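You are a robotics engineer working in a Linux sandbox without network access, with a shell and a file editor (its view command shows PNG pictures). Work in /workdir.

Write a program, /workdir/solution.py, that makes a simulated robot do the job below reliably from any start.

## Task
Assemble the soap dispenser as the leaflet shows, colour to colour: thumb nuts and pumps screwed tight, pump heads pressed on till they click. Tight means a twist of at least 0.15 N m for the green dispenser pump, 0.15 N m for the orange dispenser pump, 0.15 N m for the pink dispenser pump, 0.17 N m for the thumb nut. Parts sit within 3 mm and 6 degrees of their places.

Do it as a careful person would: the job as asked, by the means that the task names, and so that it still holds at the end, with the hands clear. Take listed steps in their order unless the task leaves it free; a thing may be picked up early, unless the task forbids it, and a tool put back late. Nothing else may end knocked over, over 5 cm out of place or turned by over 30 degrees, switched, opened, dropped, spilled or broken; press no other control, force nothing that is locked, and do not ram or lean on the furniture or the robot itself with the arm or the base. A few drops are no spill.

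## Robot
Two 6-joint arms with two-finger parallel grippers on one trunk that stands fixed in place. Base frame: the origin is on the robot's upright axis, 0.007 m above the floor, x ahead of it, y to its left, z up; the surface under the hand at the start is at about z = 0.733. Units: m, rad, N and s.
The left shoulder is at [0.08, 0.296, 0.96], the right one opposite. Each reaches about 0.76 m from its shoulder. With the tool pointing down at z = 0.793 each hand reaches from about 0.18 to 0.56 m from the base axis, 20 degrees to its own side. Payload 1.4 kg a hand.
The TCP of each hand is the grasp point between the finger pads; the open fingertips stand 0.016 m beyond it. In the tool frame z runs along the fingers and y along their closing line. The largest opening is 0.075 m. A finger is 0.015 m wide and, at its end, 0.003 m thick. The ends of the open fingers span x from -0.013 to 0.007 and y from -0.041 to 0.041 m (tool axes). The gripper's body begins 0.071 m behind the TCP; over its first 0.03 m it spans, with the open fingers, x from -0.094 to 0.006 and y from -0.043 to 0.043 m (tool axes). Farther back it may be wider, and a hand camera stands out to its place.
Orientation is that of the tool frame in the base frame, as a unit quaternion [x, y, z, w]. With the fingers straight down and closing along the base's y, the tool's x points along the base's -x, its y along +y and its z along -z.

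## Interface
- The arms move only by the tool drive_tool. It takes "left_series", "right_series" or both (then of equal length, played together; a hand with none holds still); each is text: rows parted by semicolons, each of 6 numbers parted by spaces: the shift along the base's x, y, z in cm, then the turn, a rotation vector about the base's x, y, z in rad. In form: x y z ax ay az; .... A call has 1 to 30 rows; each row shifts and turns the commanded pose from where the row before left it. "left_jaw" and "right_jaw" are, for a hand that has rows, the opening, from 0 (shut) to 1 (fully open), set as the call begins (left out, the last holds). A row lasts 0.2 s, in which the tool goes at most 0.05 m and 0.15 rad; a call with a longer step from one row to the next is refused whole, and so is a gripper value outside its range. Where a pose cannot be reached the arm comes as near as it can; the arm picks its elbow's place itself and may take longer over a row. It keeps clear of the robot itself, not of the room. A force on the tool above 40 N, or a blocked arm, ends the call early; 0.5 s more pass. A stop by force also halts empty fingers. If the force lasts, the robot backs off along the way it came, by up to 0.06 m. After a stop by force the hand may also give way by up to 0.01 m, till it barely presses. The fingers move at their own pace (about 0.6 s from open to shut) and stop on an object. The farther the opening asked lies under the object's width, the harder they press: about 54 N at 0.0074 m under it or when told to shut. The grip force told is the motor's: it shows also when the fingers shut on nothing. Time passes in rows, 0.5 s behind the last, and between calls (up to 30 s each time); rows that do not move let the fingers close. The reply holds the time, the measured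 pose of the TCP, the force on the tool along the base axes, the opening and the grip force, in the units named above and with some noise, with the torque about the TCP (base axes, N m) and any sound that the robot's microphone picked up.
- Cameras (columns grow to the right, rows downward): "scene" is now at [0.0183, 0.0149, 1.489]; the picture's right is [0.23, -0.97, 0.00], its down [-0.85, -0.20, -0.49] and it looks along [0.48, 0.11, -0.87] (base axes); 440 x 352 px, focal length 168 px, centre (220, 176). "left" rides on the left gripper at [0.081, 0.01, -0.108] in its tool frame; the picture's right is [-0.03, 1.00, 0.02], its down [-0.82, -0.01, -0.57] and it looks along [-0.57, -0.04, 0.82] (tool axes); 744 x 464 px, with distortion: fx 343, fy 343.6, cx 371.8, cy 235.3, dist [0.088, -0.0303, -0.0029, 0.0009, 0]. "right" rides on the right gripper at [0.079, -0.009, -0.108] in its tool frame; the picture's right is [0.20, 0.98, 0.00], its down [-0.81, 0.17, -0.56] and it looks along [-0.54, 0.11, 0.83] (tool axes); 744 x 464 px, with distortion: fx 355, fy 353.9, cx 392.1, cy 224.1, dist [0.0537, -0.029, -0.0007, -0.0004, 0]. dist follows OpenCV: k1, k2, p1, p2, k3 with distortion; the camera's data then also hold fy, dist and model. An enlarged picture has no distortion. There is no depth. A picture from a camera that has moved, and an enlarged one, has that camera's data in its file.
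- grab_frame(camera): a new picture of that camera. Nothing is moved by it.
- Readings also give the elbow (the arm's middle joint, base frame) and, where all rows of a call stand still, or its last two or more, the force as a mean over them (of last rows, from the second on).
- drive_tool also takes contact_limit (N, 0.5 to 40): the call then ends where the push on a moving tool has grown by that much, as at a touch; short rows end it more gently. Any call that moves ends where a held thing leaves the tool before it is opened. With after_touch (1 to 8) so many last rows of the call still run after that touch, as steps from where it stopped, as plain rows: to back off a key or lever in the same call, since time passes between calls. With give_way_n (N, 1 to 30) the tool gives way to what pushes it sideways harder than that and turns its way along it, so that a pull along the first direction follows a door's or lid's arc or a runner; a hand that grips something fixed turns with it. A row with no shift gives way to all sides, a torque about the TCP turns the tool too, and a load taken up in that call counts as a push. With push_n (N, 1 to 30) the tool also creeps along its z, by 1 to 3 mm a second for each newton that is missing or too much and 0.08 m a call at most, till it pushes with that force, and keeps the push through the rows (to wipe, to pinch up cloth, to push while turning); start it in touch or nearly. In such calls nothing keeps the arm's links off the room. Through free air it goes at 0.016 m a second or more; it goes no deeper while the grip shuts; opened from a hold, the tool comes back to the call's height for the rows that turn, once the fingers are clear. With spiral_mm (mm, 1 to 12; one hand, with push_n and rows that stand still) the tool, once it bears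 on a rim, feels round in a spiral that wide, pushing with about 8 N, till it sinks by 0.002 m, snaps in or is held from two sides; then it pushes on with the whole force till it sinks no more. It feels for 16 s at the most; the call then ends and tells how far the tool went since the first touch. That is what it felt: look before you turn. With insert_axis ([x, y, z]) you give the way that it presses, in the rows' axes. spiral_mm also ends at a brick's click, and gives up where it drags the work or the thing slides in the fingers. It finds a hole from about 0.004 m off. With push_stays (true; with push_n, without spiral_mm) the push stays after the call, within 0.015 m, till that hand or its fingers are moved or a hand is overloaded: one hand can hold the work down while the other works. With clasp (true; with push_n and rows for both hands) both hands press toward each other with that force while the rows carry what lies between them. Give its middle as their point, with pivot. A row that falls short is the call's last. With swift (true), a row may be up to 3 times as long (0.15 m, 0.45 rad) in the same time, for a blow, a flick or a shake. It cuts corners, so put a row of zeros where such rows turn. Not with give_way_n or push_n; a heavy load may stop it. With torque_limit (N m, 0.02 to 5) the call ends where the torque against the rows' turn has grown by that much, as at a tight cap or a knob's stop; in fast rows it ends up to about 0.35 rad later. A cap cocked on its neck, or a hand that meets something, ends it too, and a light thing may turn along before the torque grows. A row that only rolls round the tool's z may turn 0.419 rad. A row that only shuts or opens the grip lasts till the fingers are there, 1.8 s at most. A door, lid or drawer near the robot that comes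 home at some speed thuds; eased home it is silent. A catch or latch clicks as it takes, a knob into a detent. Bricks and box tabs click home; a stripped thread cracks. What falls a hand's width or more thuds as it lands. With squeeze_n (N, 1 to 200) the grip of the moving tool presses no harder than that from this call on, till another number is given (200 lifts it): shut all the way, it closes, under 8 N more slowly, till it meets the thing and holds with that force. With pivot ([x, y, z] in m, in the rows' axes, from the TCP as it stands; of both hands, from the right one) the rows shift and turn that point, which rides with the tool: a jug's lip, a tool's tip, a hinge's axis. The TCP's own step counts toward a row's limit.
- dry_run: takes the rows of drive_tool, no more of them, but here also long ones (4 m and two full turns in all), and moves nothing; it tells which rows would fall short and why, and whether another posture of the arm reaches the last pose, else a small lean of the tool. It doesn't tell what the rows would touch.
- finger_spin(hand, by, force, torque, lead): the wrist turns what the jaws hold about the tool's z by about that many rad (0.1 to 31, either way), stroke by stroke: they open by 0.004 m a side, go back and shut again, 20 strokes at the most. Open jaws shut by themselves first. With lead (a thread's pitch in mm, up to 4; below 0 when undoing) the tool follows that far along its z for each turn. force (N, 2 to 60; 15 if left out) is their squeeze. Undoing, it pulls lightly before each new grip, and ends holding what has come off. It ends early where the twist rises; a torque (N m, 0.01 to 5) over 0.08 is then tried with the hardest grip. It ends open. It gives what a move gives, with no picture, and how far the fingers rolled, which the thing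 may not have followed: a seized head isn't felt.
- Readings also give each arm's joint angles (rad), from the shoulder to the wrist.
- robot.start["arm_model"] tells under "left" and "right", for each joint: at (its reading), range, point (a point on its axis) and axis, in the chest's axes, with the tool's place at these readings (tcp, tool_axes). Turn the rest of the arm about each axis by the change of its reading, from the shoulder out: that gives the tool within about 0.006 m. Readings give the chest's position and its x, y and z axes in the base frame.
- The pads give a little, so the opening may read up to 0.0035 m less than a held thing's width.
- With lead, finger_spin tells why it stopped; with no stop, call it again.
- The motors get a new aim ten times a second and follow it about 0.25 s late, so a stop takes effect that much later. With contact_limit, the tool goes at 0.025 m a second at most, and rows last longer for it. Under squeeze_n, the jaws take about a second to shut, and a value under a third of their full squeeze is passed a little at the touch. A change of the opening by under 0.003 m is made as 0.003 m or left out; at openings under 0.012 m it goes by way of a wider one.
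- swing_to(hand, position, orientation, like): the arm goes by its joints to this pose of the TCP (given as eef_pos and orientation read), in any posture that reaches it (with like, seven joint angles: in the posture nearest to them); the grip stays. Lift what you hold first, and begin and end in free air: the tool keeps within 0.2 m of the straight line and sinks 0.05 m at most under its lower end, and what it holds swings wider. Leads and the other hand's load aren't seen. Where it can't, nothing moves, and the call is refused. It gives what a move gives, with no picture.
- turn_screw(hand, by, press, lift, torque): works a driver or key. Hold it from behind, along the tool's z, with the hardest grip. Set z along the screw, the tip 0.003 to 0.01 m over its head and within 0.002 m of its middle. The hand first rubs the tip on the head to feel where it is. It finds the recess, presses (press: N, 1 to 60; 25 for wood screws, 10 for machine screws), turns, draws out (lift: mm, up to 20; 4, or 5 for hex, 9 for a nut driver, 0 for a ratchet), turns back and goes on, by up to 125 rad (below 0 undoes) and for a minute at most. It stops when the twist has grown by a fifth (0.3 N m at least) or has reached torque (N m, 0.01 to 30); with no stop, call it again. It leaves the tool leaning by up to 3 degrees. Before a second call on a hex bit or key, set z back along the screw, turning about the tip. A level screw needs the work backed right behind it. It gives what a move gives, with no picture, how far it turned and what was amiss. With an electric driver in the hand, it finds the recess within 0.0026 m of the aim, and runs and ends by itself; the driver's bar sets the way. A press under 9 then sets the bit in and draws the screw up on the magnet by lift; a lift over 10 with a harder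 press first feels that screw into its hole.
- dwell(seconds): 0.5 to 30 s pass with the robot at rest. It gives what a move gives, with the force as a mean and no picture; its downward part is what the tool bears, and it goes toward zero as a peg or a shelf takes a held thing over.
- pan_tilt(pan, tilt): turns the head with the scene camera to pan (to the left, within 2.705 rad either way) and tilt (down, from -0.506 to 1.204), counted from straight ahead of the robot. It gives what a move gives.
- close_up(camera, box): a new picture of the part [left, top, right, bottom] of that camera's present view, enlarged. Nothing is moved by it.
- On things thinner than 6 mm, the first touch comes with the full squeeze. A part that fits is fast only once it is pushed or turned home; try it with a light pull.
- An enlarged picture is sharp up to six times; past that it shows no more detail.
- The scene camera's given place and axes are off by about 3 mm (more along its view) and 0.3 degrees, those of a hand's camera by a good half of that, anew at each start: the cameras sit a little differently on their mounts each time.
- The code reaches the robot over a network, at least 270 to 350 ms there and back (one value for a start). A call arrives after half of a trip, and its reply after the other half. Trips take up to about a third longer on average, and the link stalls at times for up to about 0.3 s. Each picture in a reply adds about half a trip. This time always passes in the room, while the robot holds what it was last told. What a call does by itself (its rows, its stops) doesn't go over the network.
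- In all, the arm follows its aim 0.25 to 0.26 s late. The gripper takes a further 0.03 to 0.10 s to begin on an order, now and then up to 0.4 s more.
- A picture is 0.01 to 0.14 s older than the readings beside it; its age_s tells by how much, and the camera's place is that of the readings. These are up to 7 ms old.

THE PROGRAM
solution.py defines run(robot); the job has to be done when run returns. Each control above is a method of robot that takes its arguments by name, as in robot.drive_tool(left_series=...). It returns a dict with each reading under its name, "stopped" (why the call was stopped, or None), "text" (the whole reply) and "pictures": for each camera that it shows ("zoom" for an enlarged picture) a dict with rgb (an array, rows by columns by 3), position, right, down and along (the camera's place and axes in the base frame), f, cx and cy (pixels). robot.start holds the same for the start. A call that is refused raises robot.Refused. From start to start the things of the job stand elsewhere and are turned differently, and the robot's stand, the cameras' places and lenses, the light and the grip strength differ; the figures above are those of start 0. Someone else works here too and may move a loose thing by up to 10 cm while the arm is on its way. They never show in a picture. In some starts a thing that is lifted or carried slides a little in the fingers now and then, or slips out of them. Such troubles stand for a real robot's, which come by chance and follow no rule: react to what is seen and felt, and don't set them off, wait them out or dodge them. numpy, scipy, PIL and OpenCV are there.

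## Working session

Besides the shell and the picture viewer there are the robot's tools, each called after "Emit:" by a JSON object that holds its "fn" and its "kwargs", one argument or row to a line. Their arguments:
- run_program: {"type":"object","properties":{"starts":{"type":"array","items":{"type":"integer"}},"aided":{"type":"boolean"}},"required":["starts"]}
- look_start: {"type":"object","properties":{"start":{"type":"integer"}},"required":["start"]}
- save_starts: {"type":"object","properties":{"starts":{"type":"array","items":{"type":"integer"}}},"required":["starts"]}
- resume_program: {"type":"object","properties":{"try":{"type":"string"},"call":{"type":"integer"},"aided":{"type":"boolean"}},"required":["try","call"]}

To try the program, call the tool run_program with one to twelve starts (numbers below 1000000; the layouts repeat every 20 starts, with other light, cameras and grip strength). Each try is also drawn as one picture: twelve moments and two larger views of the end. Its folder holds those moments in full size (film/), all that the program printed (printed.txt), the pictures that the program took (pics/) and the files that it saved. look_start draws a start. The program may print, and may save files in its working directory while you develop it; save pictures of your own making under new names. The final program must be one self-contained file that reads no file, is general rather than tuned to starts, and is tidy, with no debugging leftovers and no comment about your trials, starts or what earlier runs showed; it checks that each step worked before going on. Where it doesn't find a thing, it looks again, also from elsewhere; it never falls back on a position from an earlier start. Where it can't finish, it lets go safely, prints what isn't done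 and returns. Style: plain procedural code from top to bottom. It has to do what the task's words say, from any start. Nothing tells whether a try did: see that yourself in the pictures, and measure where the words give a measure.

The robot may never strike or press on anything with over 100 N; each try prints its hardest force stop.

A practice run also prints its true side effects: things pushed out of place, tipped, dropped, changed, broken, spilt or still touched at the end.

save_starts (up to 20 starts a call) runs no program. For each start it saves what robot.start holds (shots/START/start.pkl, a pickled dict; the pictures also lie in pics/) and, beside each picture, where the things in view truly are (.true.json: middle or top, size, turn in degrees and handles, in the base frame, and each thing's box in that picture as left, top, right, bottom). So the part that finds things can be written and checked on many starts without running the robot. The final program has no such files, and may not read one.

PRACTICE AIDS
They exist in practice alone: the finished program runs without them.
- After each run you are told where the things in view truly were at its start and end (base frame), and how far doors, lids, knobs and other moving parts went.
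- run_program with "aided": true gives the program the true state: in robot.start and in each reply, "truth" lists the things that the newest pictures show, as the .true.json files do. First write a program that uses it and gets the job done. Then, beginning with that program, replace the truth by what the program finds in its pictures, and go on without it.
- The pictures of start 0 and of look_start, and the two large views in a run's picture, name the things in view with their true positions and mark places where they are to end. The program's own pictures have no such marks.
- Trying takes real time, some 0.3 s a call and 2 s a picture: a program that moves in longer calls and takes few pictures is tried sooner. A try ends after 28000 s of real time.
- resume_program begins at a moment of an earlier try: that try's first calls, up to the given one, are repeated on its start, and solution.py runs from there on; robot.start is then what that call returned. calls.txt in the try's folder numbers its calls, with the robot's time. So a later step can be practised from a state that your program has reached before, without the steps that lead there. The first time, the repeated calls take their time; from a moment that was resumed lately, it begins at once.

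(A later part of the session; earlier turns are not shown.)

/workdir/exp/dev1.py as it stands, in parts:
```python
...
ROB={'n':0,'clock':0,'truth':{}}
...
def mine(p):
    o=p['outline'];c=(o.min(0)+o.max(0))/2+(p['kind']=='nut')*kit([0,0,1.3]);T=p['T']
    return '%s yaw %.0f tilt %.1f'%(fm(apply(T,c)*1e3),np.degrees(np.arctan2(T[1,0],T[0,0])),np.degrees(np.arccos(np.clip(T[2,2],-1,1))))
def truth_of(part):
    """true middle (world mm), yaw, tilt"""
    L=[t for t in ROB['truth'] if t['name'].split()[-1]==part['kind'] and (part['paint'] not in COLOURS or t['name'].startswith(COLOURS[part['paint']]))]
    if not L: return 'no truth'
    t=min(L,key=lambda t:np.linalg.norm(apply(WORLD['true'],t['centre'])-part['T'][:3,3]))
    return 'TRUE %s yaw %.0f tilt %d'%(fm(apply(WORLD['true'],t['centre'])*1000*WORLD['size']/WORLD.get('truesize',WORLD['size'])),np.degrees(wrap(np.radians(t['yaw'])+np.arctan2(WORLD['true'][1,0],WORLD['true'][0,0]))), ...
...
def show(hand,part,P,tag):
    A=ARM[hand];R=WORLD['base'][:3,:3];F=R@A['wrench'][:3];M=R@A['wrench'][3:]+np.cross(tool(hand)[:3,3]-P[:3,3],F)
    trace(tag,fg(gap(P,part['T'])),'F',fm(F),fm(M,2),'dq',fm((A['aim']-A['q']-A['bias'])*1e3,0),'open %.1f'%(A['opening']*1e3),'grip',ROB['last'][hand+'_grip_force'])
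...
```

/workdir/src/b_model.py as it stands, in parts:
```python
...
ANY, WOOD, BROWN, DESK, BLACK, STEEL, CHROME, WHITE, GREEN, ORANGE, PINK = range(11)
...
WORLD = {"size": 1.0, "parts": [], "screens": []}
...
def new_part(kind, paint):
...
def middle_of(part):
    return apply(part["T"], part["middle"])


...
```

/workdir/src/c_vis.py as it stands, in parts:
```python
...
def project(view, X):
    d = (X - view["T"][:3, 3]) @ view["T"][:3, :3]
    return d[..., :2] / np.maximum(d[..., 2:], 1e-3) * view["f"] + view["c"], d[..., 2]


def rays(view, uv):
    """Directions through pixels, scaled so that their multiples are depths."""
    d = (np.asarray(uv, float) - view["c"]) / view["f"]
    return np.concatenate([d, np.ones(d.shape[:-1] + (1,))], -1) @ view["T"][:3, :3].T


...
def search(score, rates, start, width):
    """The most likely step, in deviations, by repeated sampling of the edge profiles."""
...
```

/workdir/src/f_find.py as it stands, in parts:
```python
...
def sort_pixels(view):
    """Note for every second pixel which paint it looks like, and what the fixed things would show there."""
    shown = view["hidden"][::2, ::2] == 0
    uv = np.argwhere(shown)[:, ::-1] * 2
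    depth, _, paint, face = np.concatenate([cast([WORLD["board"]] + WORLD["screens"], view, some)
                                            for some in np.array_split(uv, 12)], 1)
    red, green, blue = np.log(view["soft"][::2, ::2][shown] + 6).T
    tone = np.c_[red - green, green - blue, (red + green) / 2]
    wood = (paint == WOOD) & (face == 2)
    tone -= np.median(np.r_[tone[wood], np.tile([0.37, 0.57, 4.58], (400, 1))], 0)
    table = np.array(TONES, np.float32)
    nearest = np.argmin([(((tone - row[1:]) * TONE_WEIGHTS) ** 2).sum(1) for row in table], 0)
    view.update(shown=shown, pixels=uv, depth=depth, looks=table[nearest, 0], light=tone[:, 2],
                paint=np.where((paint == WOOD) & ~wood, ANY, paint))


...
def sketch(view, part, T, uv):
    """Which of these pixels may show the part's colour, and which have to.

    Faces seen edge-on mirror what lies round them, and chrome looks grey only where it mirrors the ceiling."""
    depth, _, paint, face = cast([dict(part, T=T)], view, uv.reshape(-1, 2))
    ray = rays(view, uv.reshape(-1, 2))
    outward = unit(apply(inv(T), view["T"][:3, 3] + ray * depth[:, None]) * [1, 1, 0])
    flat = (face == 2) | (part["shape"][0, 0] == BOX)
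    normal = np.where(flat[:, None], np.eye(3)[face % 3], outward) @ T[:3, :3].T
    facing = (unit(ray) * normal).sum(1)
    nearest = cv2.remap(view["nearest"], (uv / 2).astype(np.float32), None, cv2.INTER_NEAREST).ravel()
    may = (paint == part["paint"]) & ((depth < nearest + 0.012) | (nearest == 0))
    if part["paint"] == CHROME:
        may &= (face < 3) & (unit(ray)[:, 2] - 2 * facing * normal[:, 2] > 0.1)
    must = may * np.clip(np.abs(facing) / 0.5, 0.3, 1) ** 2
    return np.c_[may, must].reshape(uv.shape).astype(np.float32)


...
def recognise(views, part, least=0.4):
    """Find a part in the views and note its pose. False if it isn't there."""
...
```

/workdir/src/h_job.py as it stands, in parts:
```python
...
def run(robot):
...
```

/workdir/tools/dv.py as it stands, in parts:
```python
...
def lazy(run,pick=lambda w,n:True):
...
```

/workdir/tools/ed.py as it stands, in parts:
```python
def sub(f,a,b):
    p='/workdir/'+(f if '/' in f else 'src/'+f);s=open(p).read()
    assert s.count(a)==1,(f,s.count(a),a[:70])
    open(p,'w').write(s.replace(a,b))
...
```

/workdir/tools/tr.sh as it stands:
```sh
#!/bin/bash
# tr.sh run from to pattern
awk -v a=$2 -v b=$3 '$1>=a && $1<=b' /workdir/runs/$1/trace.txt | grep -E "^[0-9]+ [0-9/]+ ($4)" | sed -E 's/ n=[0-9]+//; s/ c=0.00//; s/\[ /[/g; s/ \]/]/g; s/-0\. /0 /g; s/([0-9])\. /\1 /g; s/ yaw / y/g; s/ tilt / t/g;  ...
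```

Emit:
{"fn": "run_program", "kwargs": {
  "starts": [203,204,206,208,209,210,215,217],
  "aided": true
}}

```text
start 203: the program ran to its end; ended at 2172 s after 1113 calls; force stops 0; side effects: none; picture: runs/021_start203/film.png
truly, at the start (base frame, m): green dispenser bottle middle [0.278, 0.14, 0.807], turned -50.0 degrees; orange dispenser bottle middle [0.358, 0.333, 0.807], turned 39.0 degrees; pink dispenser bottle middle [0.332, 0.091, 0.807], turned 24.0 degrees; lock bar middle [0.447, 0.052, 0.773], turned 123.0 degrees; green dispenser pump middle [0.625, -0.069, 0.807], turned -103.0 degrees; green pump head middle [0.424, 0.284, 0.768], turned -106.0 degrees; orange dispenser pump middle [0.684, -0.016, 0.807], turned -15.0 degrees; orange pump head middle [0.425, -0.061, 0.768], turned 70.0 degrees; pink dispenser pump middle [0.565, -0.123, 0.807], turned 137.0 degrees; pink pump head middle [0.498, 0.249, 0.768], turned 116.0 degrees; thumb nut middle [0.332, 0.048, 0.765], turned 20.0 degrees; thumb nut middle [0.642, 0.091, 0.765], turned 41.0 degrees; dispenser holder middle [0.519, 0.131, 0.808], turned -48.0 degrees; dispenser board middle [0.478, 0.094, 0.778], turned -48.0 degrees; yellow t-shirt middle [0.352, 0.564, 0.772], its own corners (two of the hem, then the upper outer ends) [[0.293, 0.536, 0.746], [0.372, 0.49, 0.746], [0.413, 0.49, 0.745], [0.264, 0.596, 0.745]], the middle of its top edge [0.44, 0.615, 0.746], 20% lying open
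truly, at the end (base frame, m): green dispenser bottle middle [0.475, 0.18, 0.811], turned 132.0 degrees; orange dispenser bottle middle [0.518, 0.131, 0.811], turned 132.0 degrees; pink dispenser bottle middle [0.563, 0.081, 0.811], turned -47.0 degrees; lock bar middle [0.447, 0.052, 0.773], turned 123.0 degrees; green dispenser pump middle [0.625, -0.069, 0.807], turned -103.0 degrees; green pump head middle [0.424, 0.284, 0.768], turned -106.0 degrees; orange dispenser pump middle [0.684, -0.016, 0.807], turned -15.0 degrees; orange pump head middle [0.425, -0.061, 0.768], turned 70.0 degrees; pink dispenser pump middle [0.565, -0.123, 0.807], turned 137.0 degrees; pink pump head middle [0.498, 0.249, 0.768], turned 116.0 degrees; thumb nut middle [0.332, 0.048, 0.765], turned 20.0 degrees; thumb nut middle [0.642, 0.091, 0.765], turned 41.0 degrees; yellow t-shirt middle [0.352, 0.564, 0.772], its own corners (two of the hem, then the upper outer ends) [[0.293, 0.536, 0.746], [0.372, 0.49, 0.746], [0.413, 0.49, 0.745], [0.264, 0.596, 0.745]], the middle of its top edge [0.44, 0.615, 0.746], 20% lying open
truly, parts that move: lock of locker twenty-six turns from 0 (shut) to 90 (open) degrees: 48.9 at the start, 48.9 to 48.9 on the way, 48.9 at the end; third right guest lockers door turns from 0 (shut) to 105 (open) degrees: 0 at the start, 0 to 0 on the way, 0 at the end
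Trouble with the nut: it isn't to be found
Trouble with the nut: it isn't to be found
Trouble with the nut: it isn't to be found
Trouble with the nut: it isn't to be found
Trouble with the nut: it isn't to be found
Trouble with the nut: it isn't to be found
Trouble with the nut: it isn't to be found
Trouble with the bar: it isn't to be found
Trouble with the bar: it isn't to be found
Trouble with the bar: it isn't to be found
Trouble with the bar: it isn't to be found
Trouble with the bar: it isn't to be found
Trouble with the bar: it isn't to be found
Trouble with the bar: it isn't to be found
Trouble with the bar: it isn't to be found
Trouble with the bar: it isn't to be found
Stopped: not every bar could be fitted
Not done: bar, green pump, orange pump, pink pump, green head, orange head, pink head, nut, nut

start 204: the program ran to its end; ended at 2152 s after 1097 calls; force stops 0; side effects: none; picture: runs/021_start204/film.png
truly, at the start (base frame, m): green dispenser bottle middle [0.304, 0.094, 0.809], turned -36.0 degrees; orange dispenser bottle middle [0.512, 0.27, 0.766], turned -42.0 degrees; pink dispenser bottle middle [0.328, -0.02, 0.809], turned 151.0 degrees; lock bar middle [0.504, -0.055, 0.776], turned 136.0 degrees; green dispenser pump middle [0.631, -0.231, 0.808], turned -102.0 degrees; green pump head middle [0.413, -0.093, 0.77], turned -125.0 degrees; orange dispenser pump middle [0.685, -0.175, 0.808], turned 67.0 degrees; orange pump head middle [0.373, 0.077, 0.77], turned -64.0 degrees; pink dispenser pump middle [0.739, -0.119, 0.808], turned -65.0 degrees; pink pump head middle [0.355, 0.141, 0.77], turned 154.0 degrees; thumb nut middle [0.379, -0.05, 0.768], turned 82.0 degrees; thumb nut middle [0.549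, -0.228, 0.768], turned -125.0 degrees; dispenser board middle [0.531, -0.027, 0.78], turned -44.0 degrees; dispenser holder middle [0.568, 0.012, 0.81], turned -44.0 degrees; yellow t-shirt middle [0.371, 0.433, 0.775], its own corners (two of the hem, then the upper outer ends) [[0.315, 0.401, 0.749], [0.397, 0.361, 0.749], [0.438, 0.363, 0.749], [0.282, 0.459, 0.749]], the middle of its top edge [0.456, 0.49, 0.749], 20% lying open
truly, at the end (base frame, m): green dispenser bottle middle [0.522, 0.057, 0.813], turned 136.0 degrees; orange dispenser bottle middle [0.487, -0.057, 0.798], turned -164.0 degrees; pink dispenser bottle middle [0.614, -0.032, 0.813], turned 136.0 degrees; lock bar middle [0.505, -0.056, 0.776], turned 136.0 degrees; green dispenser pump middle [0.631, -0.231, 0.808], turned -102.0 degrees; green pump head middle [0.413, -0.093, 0.77], turned -125.0 degrees; orange dispenser pump middle [0.685, -0.175, 0.808], turned 67.0 degrees; orange pump head middle [0.373, 0.077, 0.77], turned -64.0 degrees; pink dispenser pump middle [0.739, -0.119, 0.808], turned -65.0 degrees; pink pump head middle [0.355, 0.141, 0.77], turned 154.0 degrees; thumb nut middle [0.379, -0.05, 0.768], turned 82.0 degrees; thumb nut middle [0.549, -0.228, 0.768], turned -125.0 degrees; yellow t-shirt middle [0.371, 0.433, 0.775], its own corners (two of the hem, then the upper outer ends) [[0.315, 0.401, 0.749], [0.397, 0.361, 0.749], [0.438, 0.363, 0.749], [0.282, 0.459, 0.749]], the middle of its top edge [0.456, 0.49, 0.749], 20% lying open; key of locker twenty-six middle [0.13, 0.54, 0.789], turned -44.0 degrees; lock of locker twenty-six middle [0.142, 0.552, 0.789], turned to 8.9 degrees (shut 0.0, open 90.0)
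truly, parts that move: lock of locker twenty-six turns from 0 (shut) to 90 (open) degrees: 8.9 at the start, 8.9 to 8.9 on the way, 8.9 at the end; third right guest lockers door turns from 0 (shut) to 105 (open) degrees: 0 at the start, 0 to 0 on the way, 0 at the end
Trouble with the nut: it isn't to be found
Trouble with the nut: it isn't to be found
Trouble with the nut: it isn't to be found
Trouble with the nut: it isn't to be found
Trouble with the nut: it isn't to be found
Trouble with the nut: it isn't to be found
Trouble with the nut: it isn't to be found
Trouble with the orange bottle: it isn't to be found
Trouble with the orange bottle: it isn't to be found
Trouble with the orange bottle: it isn't to be found
Trouble with the orange bottle: it isn't to be found
Trouble with the orange bottle: it isn't to be found
Trouble with the orange bottle: it isn't to be found
Trouble with the orange bottle: it isn't to be found
Trouble with the orange bottle: it isn't to be found
Trouble with the orange bottle: it isn't to be found
Stopped: not every bottle could be fitted
Not done: orange bottle, bar, green pump, orange pump, pink pump, green head, orange head, pink head, nut, nut

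start 206: the program ran to its end; ended at 2090 s after 1006 calls; force stops 0; side effects: none; picture: runs/021_start206/film.png
truly, at the start (base frame, m): green dispenser bottle middle [0.206, 0.145, 0.804], turned -3.0 degrees; orange dispenser bottle middle [0.52, 0.186, 0.804], turned -103.0 degrees; pink dispenser bottle middle [0.61, 0.075, 0.804], turned 145.0 degrees; lock bar middle [0.429, 0.025, 0.769], turned 138.0 degrees; green dispenser pump middle [0.601, -0.117, 0.803], turned 21.0 degrees; green pump head middle [0.569, 0.143, 0.764], turned 86.0 degrees; orange dispenser pump middle [0.54, -0.172, 0.803], turned 85.0 degrees; orange pump head middle [0.282, 0.105, 0.764], turned 62.0 degrees; pink dispenser pump middle [0.662, -0.063, 0.803], turned -23.0 degrees; pink pump head middle [0.422, 0.268, 0.764], turned -170.0 degrees; thumb nut middle [0.335, -0.07, 0.751], turned 135.0 degrees; thumb nut middle [0.538, -0.102, 0.761], turned -125.0 degrees; dispenser holder middle [0.493, 0.088, 0.805], turned -48.0 degrees; dispenser board middle [0.452, 0.05, 0.774], turned -48.0 degrees; yellow t-shirt middle [0.327, 0.521, 0.767], its own corners (two of the hem, then the upper outer ends) [[0.268, 0.492, 0.741], [0.347, 0.446, 0.741], [0.388, 0.446, 0.741], [0.239, 0.553, 0.741]], the middle of its top edge [0.415, 0.572, 0.741], 20% lying open; dispenser leaflet middle [0.702, 0.24, 0.872], turned -48.0 degrees
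truly, at the end (base frame, m): green dispenser bottle middle [0.448, 0.138, 0.808], turned -48.0 degrees; orange dispenser bottle middle [0.494, 0.088, 0.808], turned -48.0 degrees; pink dispenser bottle middle [0.539, 0.037, 0.808], turned -48.0 degrees; lock bar middle [0.429, 0.025, 0.769], turned 138.0 degrees; green dispenser pump middle [0.601, -0.117, 0.803], turned 21.0 degrees; green pump head middle [0.569, 0.143, 0.764], turned 86.0 degrees; orange dispenser pump middle [0.54, -0.172, 0.803], turned 84.0 degrees; orange pump head middle [0.282, 0.104, 0.764], turned 62.0 degrees; pink dispenser pump middle [0.662, -0.063, 0.803], turned -23.0 degrees; pink pump head middle [0.422, 0.268, 0.764], turned -170.0 degrees; thumb nut middle [0.335, -0.07, 0.751], turned 135.0 degrees; thumb nut middle [0.538, -0.102, 0.761], turned -125.0 degrees; yellow t-shirt middle [0.327, 0.521, 0.767], its own corners (two of the hem, then the upper outer ends) [[0.268, 0.492, 0.741], [0.347, 0.446, 0.741], [0.388, 0.446, 0.741], [0.239, 0.553, 0.741]], the middle of its top edge [0.415, 0.572, 0.741], 20% lying open
truly, parts that move: lock of locker twenty-six turns from 0 (shut) to 90 (open) degrees: 54.7 at the start, 54.7 to 54.7 on the way, 54.7 at the end
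Trouble with the nut: it isn't to be found
Trouble with the nut: it isn't to be found
Trouble with the nut: it isn't to be found
Trouble with the pink bottle: it doesn't go into its seat
Trouble with the bar: it isn't to be found
Trouble with the bar: it isn't to be found
Trouble with the bar: it isn't to be found
Trouble with the bar: it isn't to be found
Trouble with the bar: it isn't to be found
Trouble with the bar: it isn't to be found
Trouble with the bar: it isn't to be found
Trouble with the bar: it isn't to be found
Trouble with the bar: it isn't to be found
Stopped: not every bar could be fitted
Not done: bar, green pump, orange pump, pink pump, green head, orange head, pink head, nut, nut

start 208: the program ran to its end; ended at 2836 s after 1293 calls; force stops 0; side effects: none; picture: runs/021_start208/film.png
truly, at the start (base frame, m): green dispenser bottle middle [0.259, 0.181, 0.81], turned -36.0 degrees; orange dispenser bottle middle [0.369, 0.277, 0.81], turned 22.0 degrees; pink dispenser bottle middle [0.322, 0.403, 0.766], turned 138.0 degrees; lock bar middle [0.445, 0.041, 0.776], turned 134.0 degrees; green dispenser pump middle [0.572, -0.145, 0.81], turned -178.0 degrees; green pump head middle [0.398, -0.052, 0.771], turned -63.0 degrees; orange dispenser pump middle [0.678, -0.024, 0.81], turned 3.0 degrees; orange pump head middle [0.249, 0.066, 0.771], turned -70.0 degrees; pink dispenser pump middle [0.625, -0.085, 0.81], turned 82.0 degrees; pink pump head middle [0.482, 0.225, 0.771], turned -118.0 degrees; thumb nut middle [0.546, -0.199, 0.768], turned -66.0 degrees; thumb nut middle [0.671, 0.05, 0.768], turned 179.0 degrees; dispenser holder middle [0.495, 0.103, 0.811], turned -41.0 degrees; dispenser board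 middle [0.458, 0.061, 0.781], turned -41.0 degrees; dispenser leaflet middle [0.586, 0.347, 0.88], turned -41.0 degrees; yellow t-shirt middle [0.277, 0.513, 0.775], its own corners (two of the hem, then the upper outer ends) [[0.222, 0.478, 0.749], [0.306, 0.441, 0.749], [0.348, 0.448, 0.748], [0.186, 0.534, 0.748]], the middle of its top edge [0.358, 0.574, 0.749], 20% lying open
truly, at the end (base frame, m): green dispenser bottle middle [0.444, 0.147, 0.814], turned -41.0 degrees; orange dispenser bottle middle [0.494, 0.103, 0.814], turned -41.0 degrees; pink dispenser bottle middle [0.546, 0.059, 0.814], turned 139.0 degrees; lock bar middle [0.462, 0.055, 0.77], turned 139.0 degrees; green dispenser pump middle [0.572, -0.145, 0.81], turned -178.0 degrees; green pump head middle [0.398, -0.052, 0.771], turned -62.0 degrees; orange dispenser pump middle [0.678, -0.024, 0.81], turned 3.0 degrees; orange pump head middle [0.249, 0.066, 0.771], turned -70.0 degrees; pink dispenser pump middle [0.625, -0.085, 0.81], turned 82.0 degrees; pink pump head middle [0.482, 0.225, 0.771], turned -118.0 degrees; thumb nut middle [0.546, -0.199, 0.768], turned -66.0 degrees; thumb nut middle [0.671, 0.05, 0.768], turned 179.0 degrees; yellow t-shirt middle [0.277, 0.513, 0.774], its own corners (two of the hem, then the upper outer ends) [[0.222, 0.478, 0.749], [0.305, 0.446, 0.749], [0.348, 0.448, 0.748], [0.186, 0.534, 0.748]], the middle of its top edge [0.359, 0.574, 0.749], 20% lying open
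truly, parts that move: lock of locker twenty-six turns from 0 (shut) to 90 (open) degrees: 40.7 at the start, 40.7 to 40.7 on the way, 40.7 at the end
Trouble with the nut: it isn't to be found
Trouble with the nut: it isn't to be found
Trouble with the nut: it isn't to be found
Trouble with the nut: it isn't to be found
Trouble with the nut: it isn't to be found
Trouble with the nut: it isn't to be found
Trouble with the nut: it isn't to be found
Trouble with the bar: it isn't to be found
Trouble with the bar: it isn't to be found
Trouble with the bar: it isn't to be found
Trouble with the bar: it isn't to be found
Trouble with the bar: it isn't to be found
Trouble with the bar: it isn't to be found
Trouble with the bar: it isn't to be found
Trouble with the bar: it isn't to be found
Trouble with the bar: it isn't to be found
Stopped: not every bar could be fitted
Not done: bar, green pump, orange pump, pink pump, green head, orange head, pink head, nut, nut

start 209: the program ran to its end; ended at 1725 s after 850 calls; force stops 0; side effects: none; picture: runs/021_start209/film.png
truly, at the start (base frame, m): green dispenser bottle middle [0.279, 0.178, 0.796], turned 179.0 degrees; orange dispenser bottle middle [0.657, 0.151, 0.796], turned 86.0 degrees; pink dispenser bottle middle [0.296, 0.254, 0.796], turned -37.0 degrees; lock bar middle [0.473, 0.058, 0.763], turned 141.0 degrees; green dispenser pump middle [0.688, -0.065, 0.796], turned -114.0 degrees; green pump head middle [0.527, 0.223, 0.757], turned -152.0 degrees; orange dispenser pump middle [0.638, -0.127, 0.796], turned 139.0 degrees; orange pump head middle [0.278, 0.125, 0.757], turned -146.0 degrees; pink dispenser pump middle [0.738, -0.003, 0.796], turned -34.0 degrees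; pink pump head middle [0.332, 0.052, 0.757], turned 18.0 degrees; thumb nut middle [0.511, -0.065, 0.755], turned 135.0 degrees; thumb nut middle [0.718, 0.041, 0.755], turned -21.0 degrees; dispenser holder middle [0.553, 0.115, 0.797], turned -39.0 degrees; dispenser board middle [0.518, 0.072, 0.767], turned -39.0 degrees; yellow t-shirt middle [0.319, 0.517, 0.762], its own corners (two of the hem, then the upper outer ends) [[0.266, 0.479, 0.735], [0.352, 0.446, 0.735], [0.392, 0.453, 0.735], [0.228, 0.534, 0.735]], the middle of its top edge [0.398, 0.581, 0.735], 20% lying open; dispenser leaflet middle [0.658, 0.384, 0.866], turned -47.0 degrees
truly, at the end (base frame, m): green dispenser bottle middle [0.501, 0.156, 0.8], turned -39.0 degrees; orange dispenser bottle middle [0.553, 0.114, 0.8], turned 141.0 degrees; pink dispenser bottle middle [0.604, 0.074, 0.8], turned -39.0 degrees; lock bar middle [0.473, 0.058, 0.763], turned 141.0 degrees; green dispenser pump middle [0.688, -0.065, 0.796], turned -114.0 degrees; green pump head middle [0.527, 0.223, 0.757], turned -152.0 degrees; orange dispenser pump middle [0.638, -0.127, 0.796], turned 139.0 degrees; orange pump head middle [0.278, 0.125, 0.757], turned -146.0 degrees; pink dispenser pump middle [0.738, -0.003, 0.796], turned -34.0 degrees; pink pump head middle [0.332, 0.052, 0.757], turned 18.0 degrees; thumb nut middle [0.511, -0.065, 0.755], turned 135.0 degrees; thumb nut middle [0.718, 0.041, 0.755], turned -21.0 degrees; yellow t-shirt middle [0.319, 0.517, 0.762], its own corners (two of the hem, then the upper outer ends) [[0.266, 0.479, 0.735], [0.352, 0.446, 0.735], [0.392, 0.453, 0.735], [0.228, 0.534, 0.735]], the middle of its top edge [0.398, 0.581, 0.735], 20% lying open; key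 of locker twenty-six middle [0.069, 0.601, 0.775], turned -42.0 degrees; lock of locker twenty-six middle [0.081, 0.615, 0.775], turned to 61.0 degrees (shut 0.0, open 90.0)
truly, parts that move: lock of locker twenty-six turns from 0 (shut) to 90 (open) degrees: 61 at the start, 61 to 61 on the way, 61 at the end
Trouble with the nut: it isn't to be found
Trouble with the nut: it isn't to be found
Trouble with the nut: it isn't to be found
Trouble with the orange bottle: it isn't where it was expected
Trouble with the orange bottle: it isn't where it was expected
Trouble with the orange bottle: it isn't where it was expected
Trouble with the bar: it isn't to be found
Trouble with the bar: it isn't to be found
Trouble with the bar: it isn't to be found
Trouble with the bar: it isn't to be found
Trouble with the bar: it isn't to be found
Trouble with the bar: it isn't to be found
Trouble with the bar: it isn't to be found
Trouble with the bar: it isn't to be found
Trouble with the bar: it isn't to be found
Stopped: not every bar could be fitted
Not done: bar, green pump, orange pump, pink pump, green head, orange head, pink head, nut, nut

start 210: the program ran to its end; ended at 1844 s after 900 calls; force stops 0; side effects: none; picture: runs/021_start210/film.png
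truly, at the start (base frame, m): green dispenser bottle middle [0.218, 0.043, 0.804], turned -146.0 degrees; orange dispenser bottle middle [0.283, 0.213, 0.804], turned -114.0 degrees; pink dispenser bottle middle [0.352, 0.22, 0.804], turned 34.0 degrees; lock bar middle [0.396, -0.045, 0.772], turned 131.0 degrees; green dispenser pump middle [0.621, -0.128, 0.804], turned -160.0 degrees; green pump head middle [0.533, 0.039, 0.766], turned -22.0 degrees; orange dispenser pump middle [0.564, -0.178, 0.804], turned -57.0 degrees; orange pump head middle [0.19, 0.119, 0.766], turned -117.0 degrees; pink dispenser pump middle [0.506, -0.229, 0.804], turned 145.0 degrees; pink pump head middle [0.477, 0.104, 0.766], turned 152.0 degrees; thumb nut middle [0.384, -0.209, 0.757], turned -179.0 degrees; thumb nut middle [0.589, -0.083, 0.764], turned 71.0 degrees; dispenser board middle [0.425, -0.02, 0.776], turned -49.0 degrees; dispenser holder middle [0.465, 0.014, 0.805], turned -49.0 degrees; dispenser leaflet middle [0.608, 0.199, 0.877], turned -51.0 degrees; yellow t-shirt middle [0.304, 0.451, 0.772], its own corners (two of the hem, then the upper outer ends) [[0.245, 0.423, 0.746], [0.324, 0.377, 0.746], [0.365, 0.376, 0.745], [0.217, 0.484, 0.745]], the middle of its top edge [0.393, 0.501, 0.746], 20% lying open
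truly, at the end (base frame, m): green dispenser bottle middle [0.422, 0.062, 0.808], turned -49.0 degrees; orange dispenser bottle middle [0.464, 0.014, 0.808], turned -49.0 degrees; pink dispenser bottle middle [0.506, -0.034, 0.808], turned -48.0 degrees; lock bar middle [0.396, -0.045, 0.772], turned 131.0 degrees; green dispenser pump middle [0.621, -0.128, 0.804], turned -160.0 degrees; green pump head middle [0.533, 0.039, 0.766], turned -22.0 degrees; orange dispenser pump middle [0.564, -0.178, 0.804], turned -57.0 degrees; orange pump head middle [0.19, 0.119, 0.766], turned -117.0 degrees; pink dispenser pump middle [0.506, -0.229, 0.804], turned 145.0 degrees; pink pump head middle [0.477, 0.104, 0.766], turned 152.0 degrees; thumb nut middle [0.384, -0.209, 0.757], turned -179.0 degrees; thumb nut middle [0.589, -0.083, 0.764], turned 71.0 degrees; yellow t-shirt middle [0.304, 0.451, 0.772], its own corners (two of the hem, then the upper outer ends) [[0.245, 0.423, 0.746], [0.324, 0.377, 0.746], [0.365, 0.376, 0.745], [0.217, 0.484, 0.745]], the middle of its top edge [0.393, 0.501, 0.746], 20% lying open
truly, parts that move: lock of locker twenty-six turns from 0 (shut) to 90 (open) degrees: 53.5 at the start, 53.5 to 53.5 on the way, 53.5 at the end; third right guest lockers door turns from 0 (shut) to 105 (open) degrees: 0 at the start, 0 to 0 on the way, 0 at the end
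Trouble with the nut: it isn't to be found
Trouble with the nut: it isn't to be found
Trouble with the nut: it isn't to be found
Trouble with the bar: it isn't to be found
Trouble with the bar: it isn't to be found
Trouble with the bar: it isn't to be found
Trouble with the bar: it isn't to be found
Trouble with the bar: it isn't to be found
Trouble with the bar: it isn't to be found
Trouble with the bar: it isn't to be found
Trouble with the bar: it isn't to be found
Trouble with the bar: it isn't to be found
Stopped: not every bar could be fitted
Not done: bar, green pump, orange pump, pink pump, green head, orange head, pink head, nut, nut

start 215: the program ran to its end; ended at 1618 s after 784 calls; force stops 0; side effects: none; picture: runs/021_start215/film.png
truly, at the start (base frame, m): green dispenser bottle middle [0.38, 0.264, 0.8], turned 14.0 degrees; orange dispenser bottle middle [0.372, 0.379, 0.8], turned 63.0 degrees; pink dispenser bottle middle [0.476, 0.325, 0.8], turned -165.0 degrees; lock bar middle [0.461, 0.101, 0.767], turned -47.0 degrees; green dispenser pump middle [0.635, -0.03, 0.799], turned 25.0 degrees; green pump head middle [0.604, 0.201, 0.762], turned 69.0 degrees; orange dispenser pump middle [0.577, -0.083, 0.799], turned -79.0 degrees; orange pump head middle [0.263, 0.228, 0.762], turned 20.0 degrees; pink dispenser pump middle [0.692, 0.022, 0.799], turned 8.0 degrees; pink pump head middle [0.275, 0.159, 0.762], turned -100.0 degrees; thumb nut middle [0.454, -0.067, 0.752], turned 154.0 degrees; thumb nut middle [0.652, 0.109, 0.759], turned 88.0 degrees; dispenser holder middle [0.529, 0.163, 0.801], turned -47.0 degrees; dispenser board middle [0.49, 0.127, 0.771], turned -47.0 degrees; yellow t-shirt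 middle [0.358, 0.596, 0.767], its own corners (two of the hem, then the upper outer ends) [[0.299, 0.566, 0.74], [0.379, 0.521, 0.74], [0.42, 0.522, 0.74], [0.27, 0.626, 0.74]], the middle of its top edge [0.445, 0.648, 0.74], 20% lying open
truly, at the end (base frame, m): green dispenser bottle middle [0.485, 0.211, 0.804], turned -48.0 degrees; orange dispenser bottle middle [0.528, 0.163, 0.804], turned 133.0 degrees; pink dispenser bottle middle [0.572, 0.116, 0.804], turned -47.0 degrees; lock bar middle [0.461, 0.101, 0.767], turned -47.0 degrees; green dispenser pump middle [0.635, -0.03, 0.799], turned 25.0 degrees; green pump head middle [0.604, 0.201, 0.762], turned 69.0 degrees; orange dispenser pump middle [0.577, -0.083, 0.799], turned -79.0 degrees; orange pump head middle [0.263, 0.228, 0.762], turned 20.0 degrees; pink dispenser pump middle [0.692, 0.022, 0.799], turned 8.0 degrees; pink pump head middle [0.275, 0.159, 0.762], turned -100.0 degrees; thumb nut middle [0.454, -0.067, 0.752], turned 154.0 degrees; thumb nut middle [0.652, 0.109, 0.759], turned 88.0 degrees; yellow t-shirt middle [0.358, 0.596, 0.767], its own corners (two of the hem, then the upper outer ends) [[0.299, 0.566, 0.74], [0.379, 0.521, 0.74], [0.42, 0.522, 0.74], [0.27, 0.626, 0.74]], the middle of its top edge [0.445, 0.648, 0.74], 20% lying open
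truly, parts that move: lock of locker twenty-six turns from 0 (shut) to 90 (open) degrees: 46.9 at the start, 46.9 to 46.9 on the way, 46.9 at the end; third right guest lockers door turns from 0 (shut) to 105 (open) degrees: 0 at the start, 0 to 0 on the way, 0 at the end
Trouble with the nut: it isn't to be found
Trouble with the nut: it isn't to be found
Trouble with the nut: it isn't to be found
Trouble with the bar: it isn't to be found
Trouble with the bar: it isn't to be found
Trouble with the bar: it isn't to be found
Trouble with the bar: it isn't to be found
Trouble with the bar: it isn't to be found
Trouble with the bar: it isn't to be found
Trouble with the bar: it isn't to be found
Trouble with the bar: it isn't to be found
Trouble with the bar: it isn't to be found
Stopped: not every bar could be fitted
Not done: bar, green pump, orange pump, pink pump, green head, orange head, pink head, nut, nut

start 217: the program ran to its end; ended at 2205 s after 992 calls; force stops 0; side effects: none; picture: runs/021_start217/film.png
truly, at the start (base frame, m): green dispenser bottle middle [0.442, 0.282, 0.802], turned 58.0 degrees; orange dispenser bottle middle [0.228, 0.239, 0.802], turned -175.0 degrees; pink dispenser bottle middle [0.212, 0.152, 0.802], turned 153.0 degrees; lock bar middle [0.426, 0.071, 0.769], turned 128.0 degrees; green dispenser pump middle [0.66, -0.011, 0.801], turned -1.0 degrees; green pump head middle [0.587, 0.129, 0.764], turned -73.0 degrees; orange dispenser pump middle [0.607, -0.067, 0.801], turned -170.0 degrees; orange pump head middle [0.248, 0.296, 0.751], turned -97.0 degrees; pink dispenser pump middle [0.555, -0.122, 0.801], turned 17.0 degrees; pink pump head middle [0.525, 0.246, 0.75], turned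 161.0 degrees; thumb nut middle [0.418, -0.052, 0.761], turned -124.0 degrees; thumb nut middle [0.523, -0.086, 0.761], turned 30.0 degrees; dispenser holder middle [0.491, 0.117, 0.803], turned -44.0 degrees; dispenser board middle [0.455, 0.079, 0.773], turned -44.0 degrees; yellow t-shirt middle [0.292, 0.537, 0.769], its own corners (two of the hem, then the upper outer ends) [[0.236, 0.504, 0.743], [0.319, 0.465, 0.743], [0.359, 0.468, 0.742], [0.203, 0.562, 0.742]], the middle of its top edge [0.376, 0.595, 0.743], 20% lying open; dispenser leaflet middle [0.64, 0.324, 0.874], turned -42.0 degrees
truly, at the end (base frame, m): green dispenser bottle middle [0.446, 0.16, 0.805], turned -44.0 degrees; orange dispenser bottle middle [0.492, 0.117, 0.805], turned 137.0 degrees; pink dispenser bottle middle [0.537, 0.073, 0.805], turned 136.0 degrees; lock bar middle [0.436, 0.065, 0.769], turned 129.0 degrees; green dispenser pump middle [0.66, -0.011, 0.801], turned -1.0 degrees; green pump head middle [0.44, 0.004, 0.764], turned -50.0 degrees; orange dispenser pump middle [0.607, -0.067, 0.801], turned -170.0 degrees; orange pump head middle [0.202, 0.348, 0.751], turned -108.0 degrees; pink dispenser pump middle [0.555, -0.122, 0.801], turned 17.0 degrees; pink pump head middle [0.341, 0.274, 0.762], turned -18.0 degrees; thumb nut middle [0.418, -0.052, 0.761], turned -124.0 degrees; thumb nut middle [0.523, -0.086, 0.761], turned 30.0 degrees; yellow t-shirt middle [0.292, 0.537, 0.769], its own corners (two of the hem, then the upper outer ends) [[0.236, 0.504, 0.743], [0.319, 0.465, 0.743], [0.359, 0.468, 0.742], [0.203, 0.562, 0.742]], the middle of its top edge [0.376, 0.595, 0.743], 20% lying open
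truly, parts that move: lock of locker twenty-six turns from 0 (shut) to 90 (open) degrees: 74.9 at the start, 74.9 to 74.9 on the way, 74.9 at the end
Trouble with the nut: it isn't where it was expected
Trouble with the nut: it isn't to be found
Trouble with the nut: it isn't to be found
Trouble with the nut: it isn't to be found
Trouble with the nut: it isn't to be found
Trouble with the nut: it isn't to be found
Trouble with the bar: no hand gets at it
Trouble with the bar: no hand gets at it
Trouble with the bar: no hand gets at it
Trouble with the bar: it isn't to be found
Trouble with the bar: no hand gets at it
Trouble with the bar: no hand gets at it
Trouble with the bar: no hand gets at it
Trouble with the bar: no hand gets at it
Trouble with the bar: no hand gets at it
Stopped: not every bar could be fitted
Not done: bar, green pump, orange pump, pink pump, green head, orange head, pink head, nut, nut
```

```bash
cd /workdir; tools/tr.sh 021_start203 0 60 'recognised (bar|nut)' 170 | head -6; tools/tr.sh 021_start204 0 700 'do|TROUBLE or|SAID' 120 | head -12; cut -d' ' -f1 /tmp/stress1.txt | sort | uniq -c; grep FAIL /tmp/stress1.txt | cut -c1-110; sed -n '/^def cast/,/^def /p' src/c_vis.py
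```

```text
11 recognised bar (0) 
11 recognised nut (4) 0.21 0.38 [-121.4 0.3 101.8] y0 t0.0 | 0.20 0.28 [-121.2 0.3 107.7] y-0 t0.0 TRUE [-63.8 -195.6 8.] y68 t0
11 recognised nut (4) 0.21 0.38 [-121.4 0.3 101.8] y0 t0.0 | 0.20 0.28 [-121.2 0.3 107.7] y-0 t0.0 TRUE [-63.8 -195.6 8.] y68 t0
41 recognised bar (0) 
41 recognised nut (4) 0.29 0.36 [-121.8 -0.4 107.7] y-0 t0.0 | 0.21 0.38 [-121  0.5 101.9] y0 t0.0 TRUE [-63.8 -195.6 8.] y68 t0
41 recognised nut (4) 0.29 0.36 [-121.8 -0.4 107.7] y-0 t0.0 | 0.21 0.38 [-121  0.5 101.9] y0 t0.0 TRUE [-63.8 -195.6 8.] y68 t0
447 do orange bottle left False lean 120 [-17.9 -105 18.8] y60 t90.0
532 TROUBLE orange bottle it isn't to be found
593 TROUBLE orange bottle it isn't to be found
602 do green bottle left True lean -40 [-64.2 0 51.9] y180 t0.0
631 down [-1.6 -0.5 1.7][0.2 0.2 -0.] F [1 0.1 2.5] [-0.12 0.23 -0.02] dq [7 22 11 -24 -11 -3.] open 18.6 grip 50.
637 do pink bottle right True lean 50 [64.2 0 51.9] y0 t0.0
656 down [0.4 0.4 -0.3][-0.1 0 -0.1] F [-2.6 -4.8 4.6] [0.21 -0.23 0.04] dq [-6 14 21 -22 10 -3.] open 17.9 grip 50.4
      9 FAIL
     65 seat
     86 via
FAIL 11 pump [259.1 -4.9 15.4] yaw -83 tilt 90.0 ['-3.0', '-7.0', '-5.8', '-11.0'] 17s
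FAIL 4 nut [ 231.4 -127.3 9.2] yaw 136 tilt 0.0 ['-3.3', '-26.5'] 12s
FAIL 11 pump [274.3 64.4 15.4] yaw 22 tilt 90.0 ['-2.3', '-12.0', '-31.0', '-31.3'] 13s
FAIL 15 pump [248.5 2.8 14.6] yaw -110 tilt 90.0 ['-3.2', '-6.1', '-6.7', '-8.0'] 17s
FAIL 8 nut [210.8 115.1 -3.1] yaw -137 tilt 0.0 ['-2.2', '-18.5'] 6s
FAIL 11 pump [271.7 -62.7 15.4] yaw -147 tilt 90.0 ['-2.1', '-8.4', '-12.9', '-16.3'] 13s
FAIL 9 pump [239.1 -14.4 15. ] yaw 155 tilt 90.0 ['-8.2', '-8.5', '-11.5', '-12.3'] 12s
FAIL 4 pump [130.5 74.8 14.6] yaw 97 tilt 90.0 ['-4.5', '-5.5', '-7.7', '-11.8'] 11s
FAIL 13 nut [188.9 113.8 -3.2] yaw 65 tilt 0.0 ['-3.1', '-17.1'] 6s
def cast(bodies, view, uv):
    """Depth, body index, paint and face of what each pixel should show."""
    directions, n = rays(view, uv), len(uv)
    depth, owner = np.full(n, 9.0), np.full(n, -1)
    paint, face = np.zeros(n, int), np.zeros(n, int)
    for i, body in enumerate(bodies):
        shape = body["shape"]
        origin, d = apply(inv(body["T"]), view["T"][:3, 3]), directions @ body["T"][:3, :3]
        radius = np.linalg.norm(np.abs(shape[:, 2:5]) + shape[:, 5:8], axis=1).max()
        near = np.flatnonzero(origin @ origin - (d @ origin) ** 2 / (d * d).sum(1) < radius ** 2)
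        if not len(near):
            continue
        enter, leave, side = crossings(shape, origin, d[near])
        for h in np.flatnonzero(shape[:, 0] == HOLE):
            bored = (enter > enter[:, h, None] - 1e-5) & (enter < leave[:, h, None]) & (shape[:, 0] != HOLE)
            enter, side = np.where(bored, leave[:, h, None] + 1e-5, enter), np.where(bored, 3, side)
        enter = np.where((enter < leave) & (enter > 0.01) & (shape[:, 0] != HOLE), enter, 9)
        first, rows = enter.argmin(1), np.arange(len(near))
        won = enter[rows, first] < depth[near]
        at = near[won]
        depth[at], owner[at] = enter[rows, first][won], i
        met, side = shape[first[won]], side[rows, first][won]
        paint[at], face[at] = met[:, 1], np.where(side == 2, 100.5 + 1000 * (met[:, 4] + met[:, 7]), side)
    return depth, owner, paint, face


def contour(shape, eye, step):
```

```bash
cd /workdir; grep -n "face" src/*.py | grep -v '"""' | cut -c1-170; pkill -f stress.py; cd tools; python3 - <<'E'
from ed import *
sub('c_vis.py','np.where(side == 2, 100.5 + 1000 * (met[:, 4] + met[:, 7]), side)','side + 4 * (side == 2) * np.round(1000 * (met[:, 4] + met[:, 7]))')
sub('c_vis.py','"""Depth, body index, paint and face of what each pixel should show."""','"""Depth, body index, paint and face of what each pixel should show; face % 4 is its normal\'s axis, or 3 in a bore."""')
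sub('f_find.py','(paint == WOOD) & (face == 2)','(paint == WOOD) & (face % 4 == 2)')
sub('f_find.py','''    ray = rays(view, uv.reshape(-1, 2))
''','''    ray, face = rays(view, uv.reshape(-1, 2)), face % 4
''')
E
cat > reg.py <<'E'
# reg.py runglob [what regex]: recognition regression on kept first surveys and inspections
import dv,sys,re,os
from dv import *
from multiprocessing import Pool
dv.trace=lambda *a:None
def err(p):
    if p['T'] is None: return 999,''
    t=truth_of(p)
    if t=='no truth': return 0,''
    a,b=[np.array(re.search(r'\[(.*?)\]',s).group(1).split(),float) for s in (mine(p),t)]
    tilt=abs(float(mine(p).split()[-1])-float(t.split()[-1]))
    return np.linalg.norm(a-b)+min(tilt,180-tilt if p['kind']=='bar' else 999)/8,mine(p)+' '+t
def one(run):
    out=[];n=0;first=True;k=0
    for w,V,W in lazy(run,lambda w,n:w.split()[0] not in('confirm','held','hunt') and (n or 0)<700):
        if not V or w=='survey' and not first or k>5: continue
        WORLD.update(W);ROB['truth']=W['truth'];k+=1
        WORLD['parts']=[dict(new_part(p['kind'],p['paint']),**{k:p[k] for k in('T','last','fitted')}) for p in W['parts']]
        P=WORLD['parts'] if w=='survey' else [min([p for p in WORLD['parts'] if p['name']==w and p['T'] is not None],key=lambda p:np.linalg.norm(project(V[0],middle_of(p))[0]-V[0]['c']))]
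        first&=w!='survey'
        for p in P:
            recognise(V,p);e,s=err(p);n+=1
            if e>6: out.append('%s %s %s %s sure=%d %s'%(run[9:],W['n'],w[:6],p['name'],p['sure'],s))
    return n,out
if __name__=='__main__':
    runs=[os.path.basename(os.path.dirname(f)) for f in sorted(glob.glob('/workdir/runs/%s/views.pkl'%sys.argv[1]))]
    R=Pool(2).map(one,runs,1);print(sum(r[0] for r in R),'checked');print('\n'.join(l for r in R for l in r[1]))
E
time OMP_NUM_THREADS=1 python3 reg.py '019*' | cut -c1-170
```

```text
src/c_vis.py:44:    paint, face = np.zeros(n, int), np.zeros(n, int)
src/c_vis.py:62:        paint[at], face[at] = met[:, 1], np.where(side == 2, 100.5 + 1000 * (met[:, 4] + met[:, 7]), side)
src/c_vis.py:63:    return depth, owner, paint, face
src/c_vis.py:122:    for faces in view["fingers"]:
src/c_vis.py:123:        rate = local @ faces[:, :3].T + 1e-12
src/c_vis.py:124:        share = -faces[:, 3] / rate
src/c_vis.py:143:    seen, who, paint, face = (a.reshape(3, -1) for a in cast(bodies + WORLD["screens"], view, sides))
src/c_vis.py:144:    differs = (paint[0] != paint[1]) | (face[0] != face[1]) | (np.abs(seen[0] - seen[1]) > 0.008)
src/f_find.py:112:    depth, _, paint, face = np.concatenate([cast([WORLD["board"]] + WORLD["screens"], view, some)
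src/f_find.py:116:    wood = (paint == WOOD) & (face == 2)
src/f_find.py:171:    depth, _, paint, face = cast([dict(part, T=T)], view, uv.reshape(-1, 2))
src/f_find.py:174:    flat = (face == 2) | (part["shape"][0, 0] == BOX)
src/f_find.py:175:    normal = np.where(flat[:, None], np.eye(3)[face % 3], outward) @ T[:3, :3].T
src/f_find.py:180:        may &= (face < 3) & (unit(ray)[:, 2] - 2 * facing * normal[:, 2] > 0.1)
130 checked
101 11 survey orange head sure=0 [ 4.5 69.7 8.8] yaw -41 tilt 90.0 TRUE [ 4. 65. 10.] yaw -90 tilt 0
109 11 survey orange head sure=0 [-216.4 -162.3 10.3] yaw 63 tilt 180.0 TRUE [-216. -162.3 9.8] yaw -107 tilt 0
109 11 survey nut sure=0 
109 227 pink b pink bottle sure=0 [69.8 0.4 48.9] yaw -4 tilt 0.0 TRUE [65.3 -2.7 54. ] yaw -1 tilt 4
109 280 pink b pink bottle sure=0 [72.2 -1.3 48.8] yaw -2 tilt 0.0 TRUE [65.3 -2.7 54. ] yaw -1 tilt 4
114 9 survey nut sure=0 [51.1 99.2 0.3] yaw 71 tilt 78.1 TRUE [ 48.9 101.6 1. ] yaw -164 tilt 38
114 34 nut nut sure=0 [115.1 1.5 101.6] yaw 0 tilt 0.0 TRUE [167.7 -40.8 8. ] yaw -159 tilt 0
114 41 nut nut sure=0 [49.8 98.9 -0.9] yaw 78 tilt 83.7 TRUE [ 48.9 101.6 1. ] yaw -164 tilt 38
real	1m4.094s
user	1m56.931s
sys	0m1.422s
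```

```bash
cd /workdir; n=$(grep "TROUBLE pink bottle" runs/021_start206/trace.txt | head -1 | cut -d' ' -f1); m=$(awk -v n=$n '$1<n' runs/021_start206/trace.txt | grep " do " | tail -1 | cut -d' ' -f1); tools/tr.sh 021_start206 $m $((m+75)) 'do|held|lower|over|grip' 150 | head -22; n=$(grep "TROUBLE orange bottle" runs/021_start209/trace.txt | head -1 | cut -d' ' -f1); tools/tr.sh 021_start209 $((n-8)) $n 'do|seen|locate' 170
```

```text
366 do pink bottle left True lean 30 [66.6 0 53.8] y0 t0.0
380 grip 37.9 38.95
382 held pink bottle f=0.74 s=0.34 [0.2 -0.2 0.2][0.3 -0.1 0.5] at [81.1 75.6 76.2] y13 t1.3 TRUE [82.5 75.5 75.9] y-167 t1
382 held pink bottle f=0.79 s=0.32 [-0.5 -0.4 0.8][0.4 -0.1 0.4] at [82 75.7 76.] y13 t1.4 TRUE [82.5 75.5 75.9] y-167 t1
385 held pink bottle f=0.75 s=0.31 [5.6 0.3 -2.8][-0.2 6 0.1] at [64.3 0.5 86.5] y-0 t6.1 TRUE [66.9 0.7 86.7] y-179 t0
385 held pink bottle f=0.75 s=0.31 [6.8 0.3 -3.3][-0.3 7.2 0.1] at [64 0.5 86.2] y-0 t7.3 TRUE [66.9 0.7 86.7] y-179 t0
385 over 0.97 9.7
387 held pink bottle f=0.79 s=0.30 [1.2 0 -0.5][0.1 1.1 0.1] at [64.1 1.3 75.6] y-0 t1.7 TRUE [66.9 0.7 75.9] y-179 t5
387 held pink bottle f=0.76 s=0.33 [2.8 -0.2 -1.8][0 1.6 -0.2] at [62.6 1.2 75.7] y0 t2.3 TRUE [66.9 0.7 75.9] y-179 t5
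391 lower 0 [0.1 -0.4 15.8][-0.4 0.2 0.] F [-4.4 -1.5 6.8] [0.18 -0.24 0.05] dq [-6 22 31 -42 12 -4.] open 37.9 grip 49.9
392 lower 0 [6.1 1.1 16.9][0.1 -1.5 -0.] F [1.3 0.1 2.5] [0.04 0.14 0.02] dq [4 5 19 -9 1 10.] open 37.9 grip 50.2
394 held pink bottle f=0.77 s=0.30 [0.2 0 -0.1][0.1 0.2 0.2] at [63.4 -0.2 72.8] y-0 t1.2 TRUE [66.3 0 72.9] y-179 t6
394 held pink bottle f=0.78 s=0.30 [1.5 0.2 -1.][-0.3 0.6 -0.3] at [62.2 -0.1 72.8] y0 t1.6 TRUE [66.3 0 72.9] y-179 t6
398 lower 1 [-0.6 1 15.7][0.1 -0.2 -0.] F [-1.4 -0.2 3.3] [0.09 -0.02 0.05] dq [3 27 16 -26 -6 -2.] open 37.9 grip 49.5
399 lower 1 [3.9 1.4 16.][0.1 -1.4 -0.3] F [-0.1 -0.1 3.7] [0.04 0.05 0.1] dq [3 8 10 -6 2 4.] open 37.9 grip 49.6
401 held pink bottle f=0.76 s=0.31 [1 -0.2 -0.4][0 0.9 -0.2] at [63.7 -0.9 77.1] y0 t1.9 TRUE [67 -0.7 77.8] y-179 t6
401 held pink bottle f=0.77 s=0.33 [1.7 -0.1 -1.][-0.1 1 -0.3] at [62.8 -0.9 77.2] y0 t2.0 TRUE [67 -0.7 77.8] y-179 t6
408 lower 2 [5.5 0.1 16.1][0.3 -1.2 -0.] F [1.2 0.6 5.7] [-0.17 0.2 -0.03] dq [-2 22 18 -6 -4 7.] open 37.9 grip 49.7
409 lower 2 [6.1 0.6 16.][0.4 -1.9 -0.2] F [3.3 1.1 3.8] [-0.17 0.32 -0.02] dq [3 9 4 8 0 5.] open 37.9 grip 49.8
411 held pink bottle f=0.79 s=0.31 [-0.1 -0.1 0.1][0.2 -0.1 0.2] at [62.8 0.3 76.6] y-0 t0.7 TRUE [65.5 0.6 77.8] y-179 t7
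411 held pink bottle f=0.77 s=0.33 [1.6 -0.1 -1.5][-0.1 0.1 -0.3] at [60.7 0.3 76.8] y1 t0.9 TRUE [65.5 0.6 77.8] y-179 t7
416 lower 3 [2 -0.2 15.9][0.1 -0.6 -0.1] F [-2.6 -0.9 2.2] [0 -0.16 -0.01] dq [-2 32 4 -12 8 -3.] open 37.9 grip 49.9
211 locate left found=0.28 far=2.8 [-1.7 -0.9 -1.3][-0.2 0.5 -0.3]
213 locate left found=0.34 far=2.8 [-1.2 -2 -1.][-0.3 0.3 -0.3]
213 do orange bottle left True lean 40 [0 0 52.] y180 t0.0
216 locate left found=0.74 far=0.6 [-0.3 0.4 -0.4][0 0 0.1]
217 seen orange bottle f=0.09 s=0.04 c=-0.19 [-1.7 3.1 -0.1][0 0 -1.1] at [58.1 107.8 48.4] y126 t0.0 TRUE [56.8 91.3 47.9] y125 t0
```

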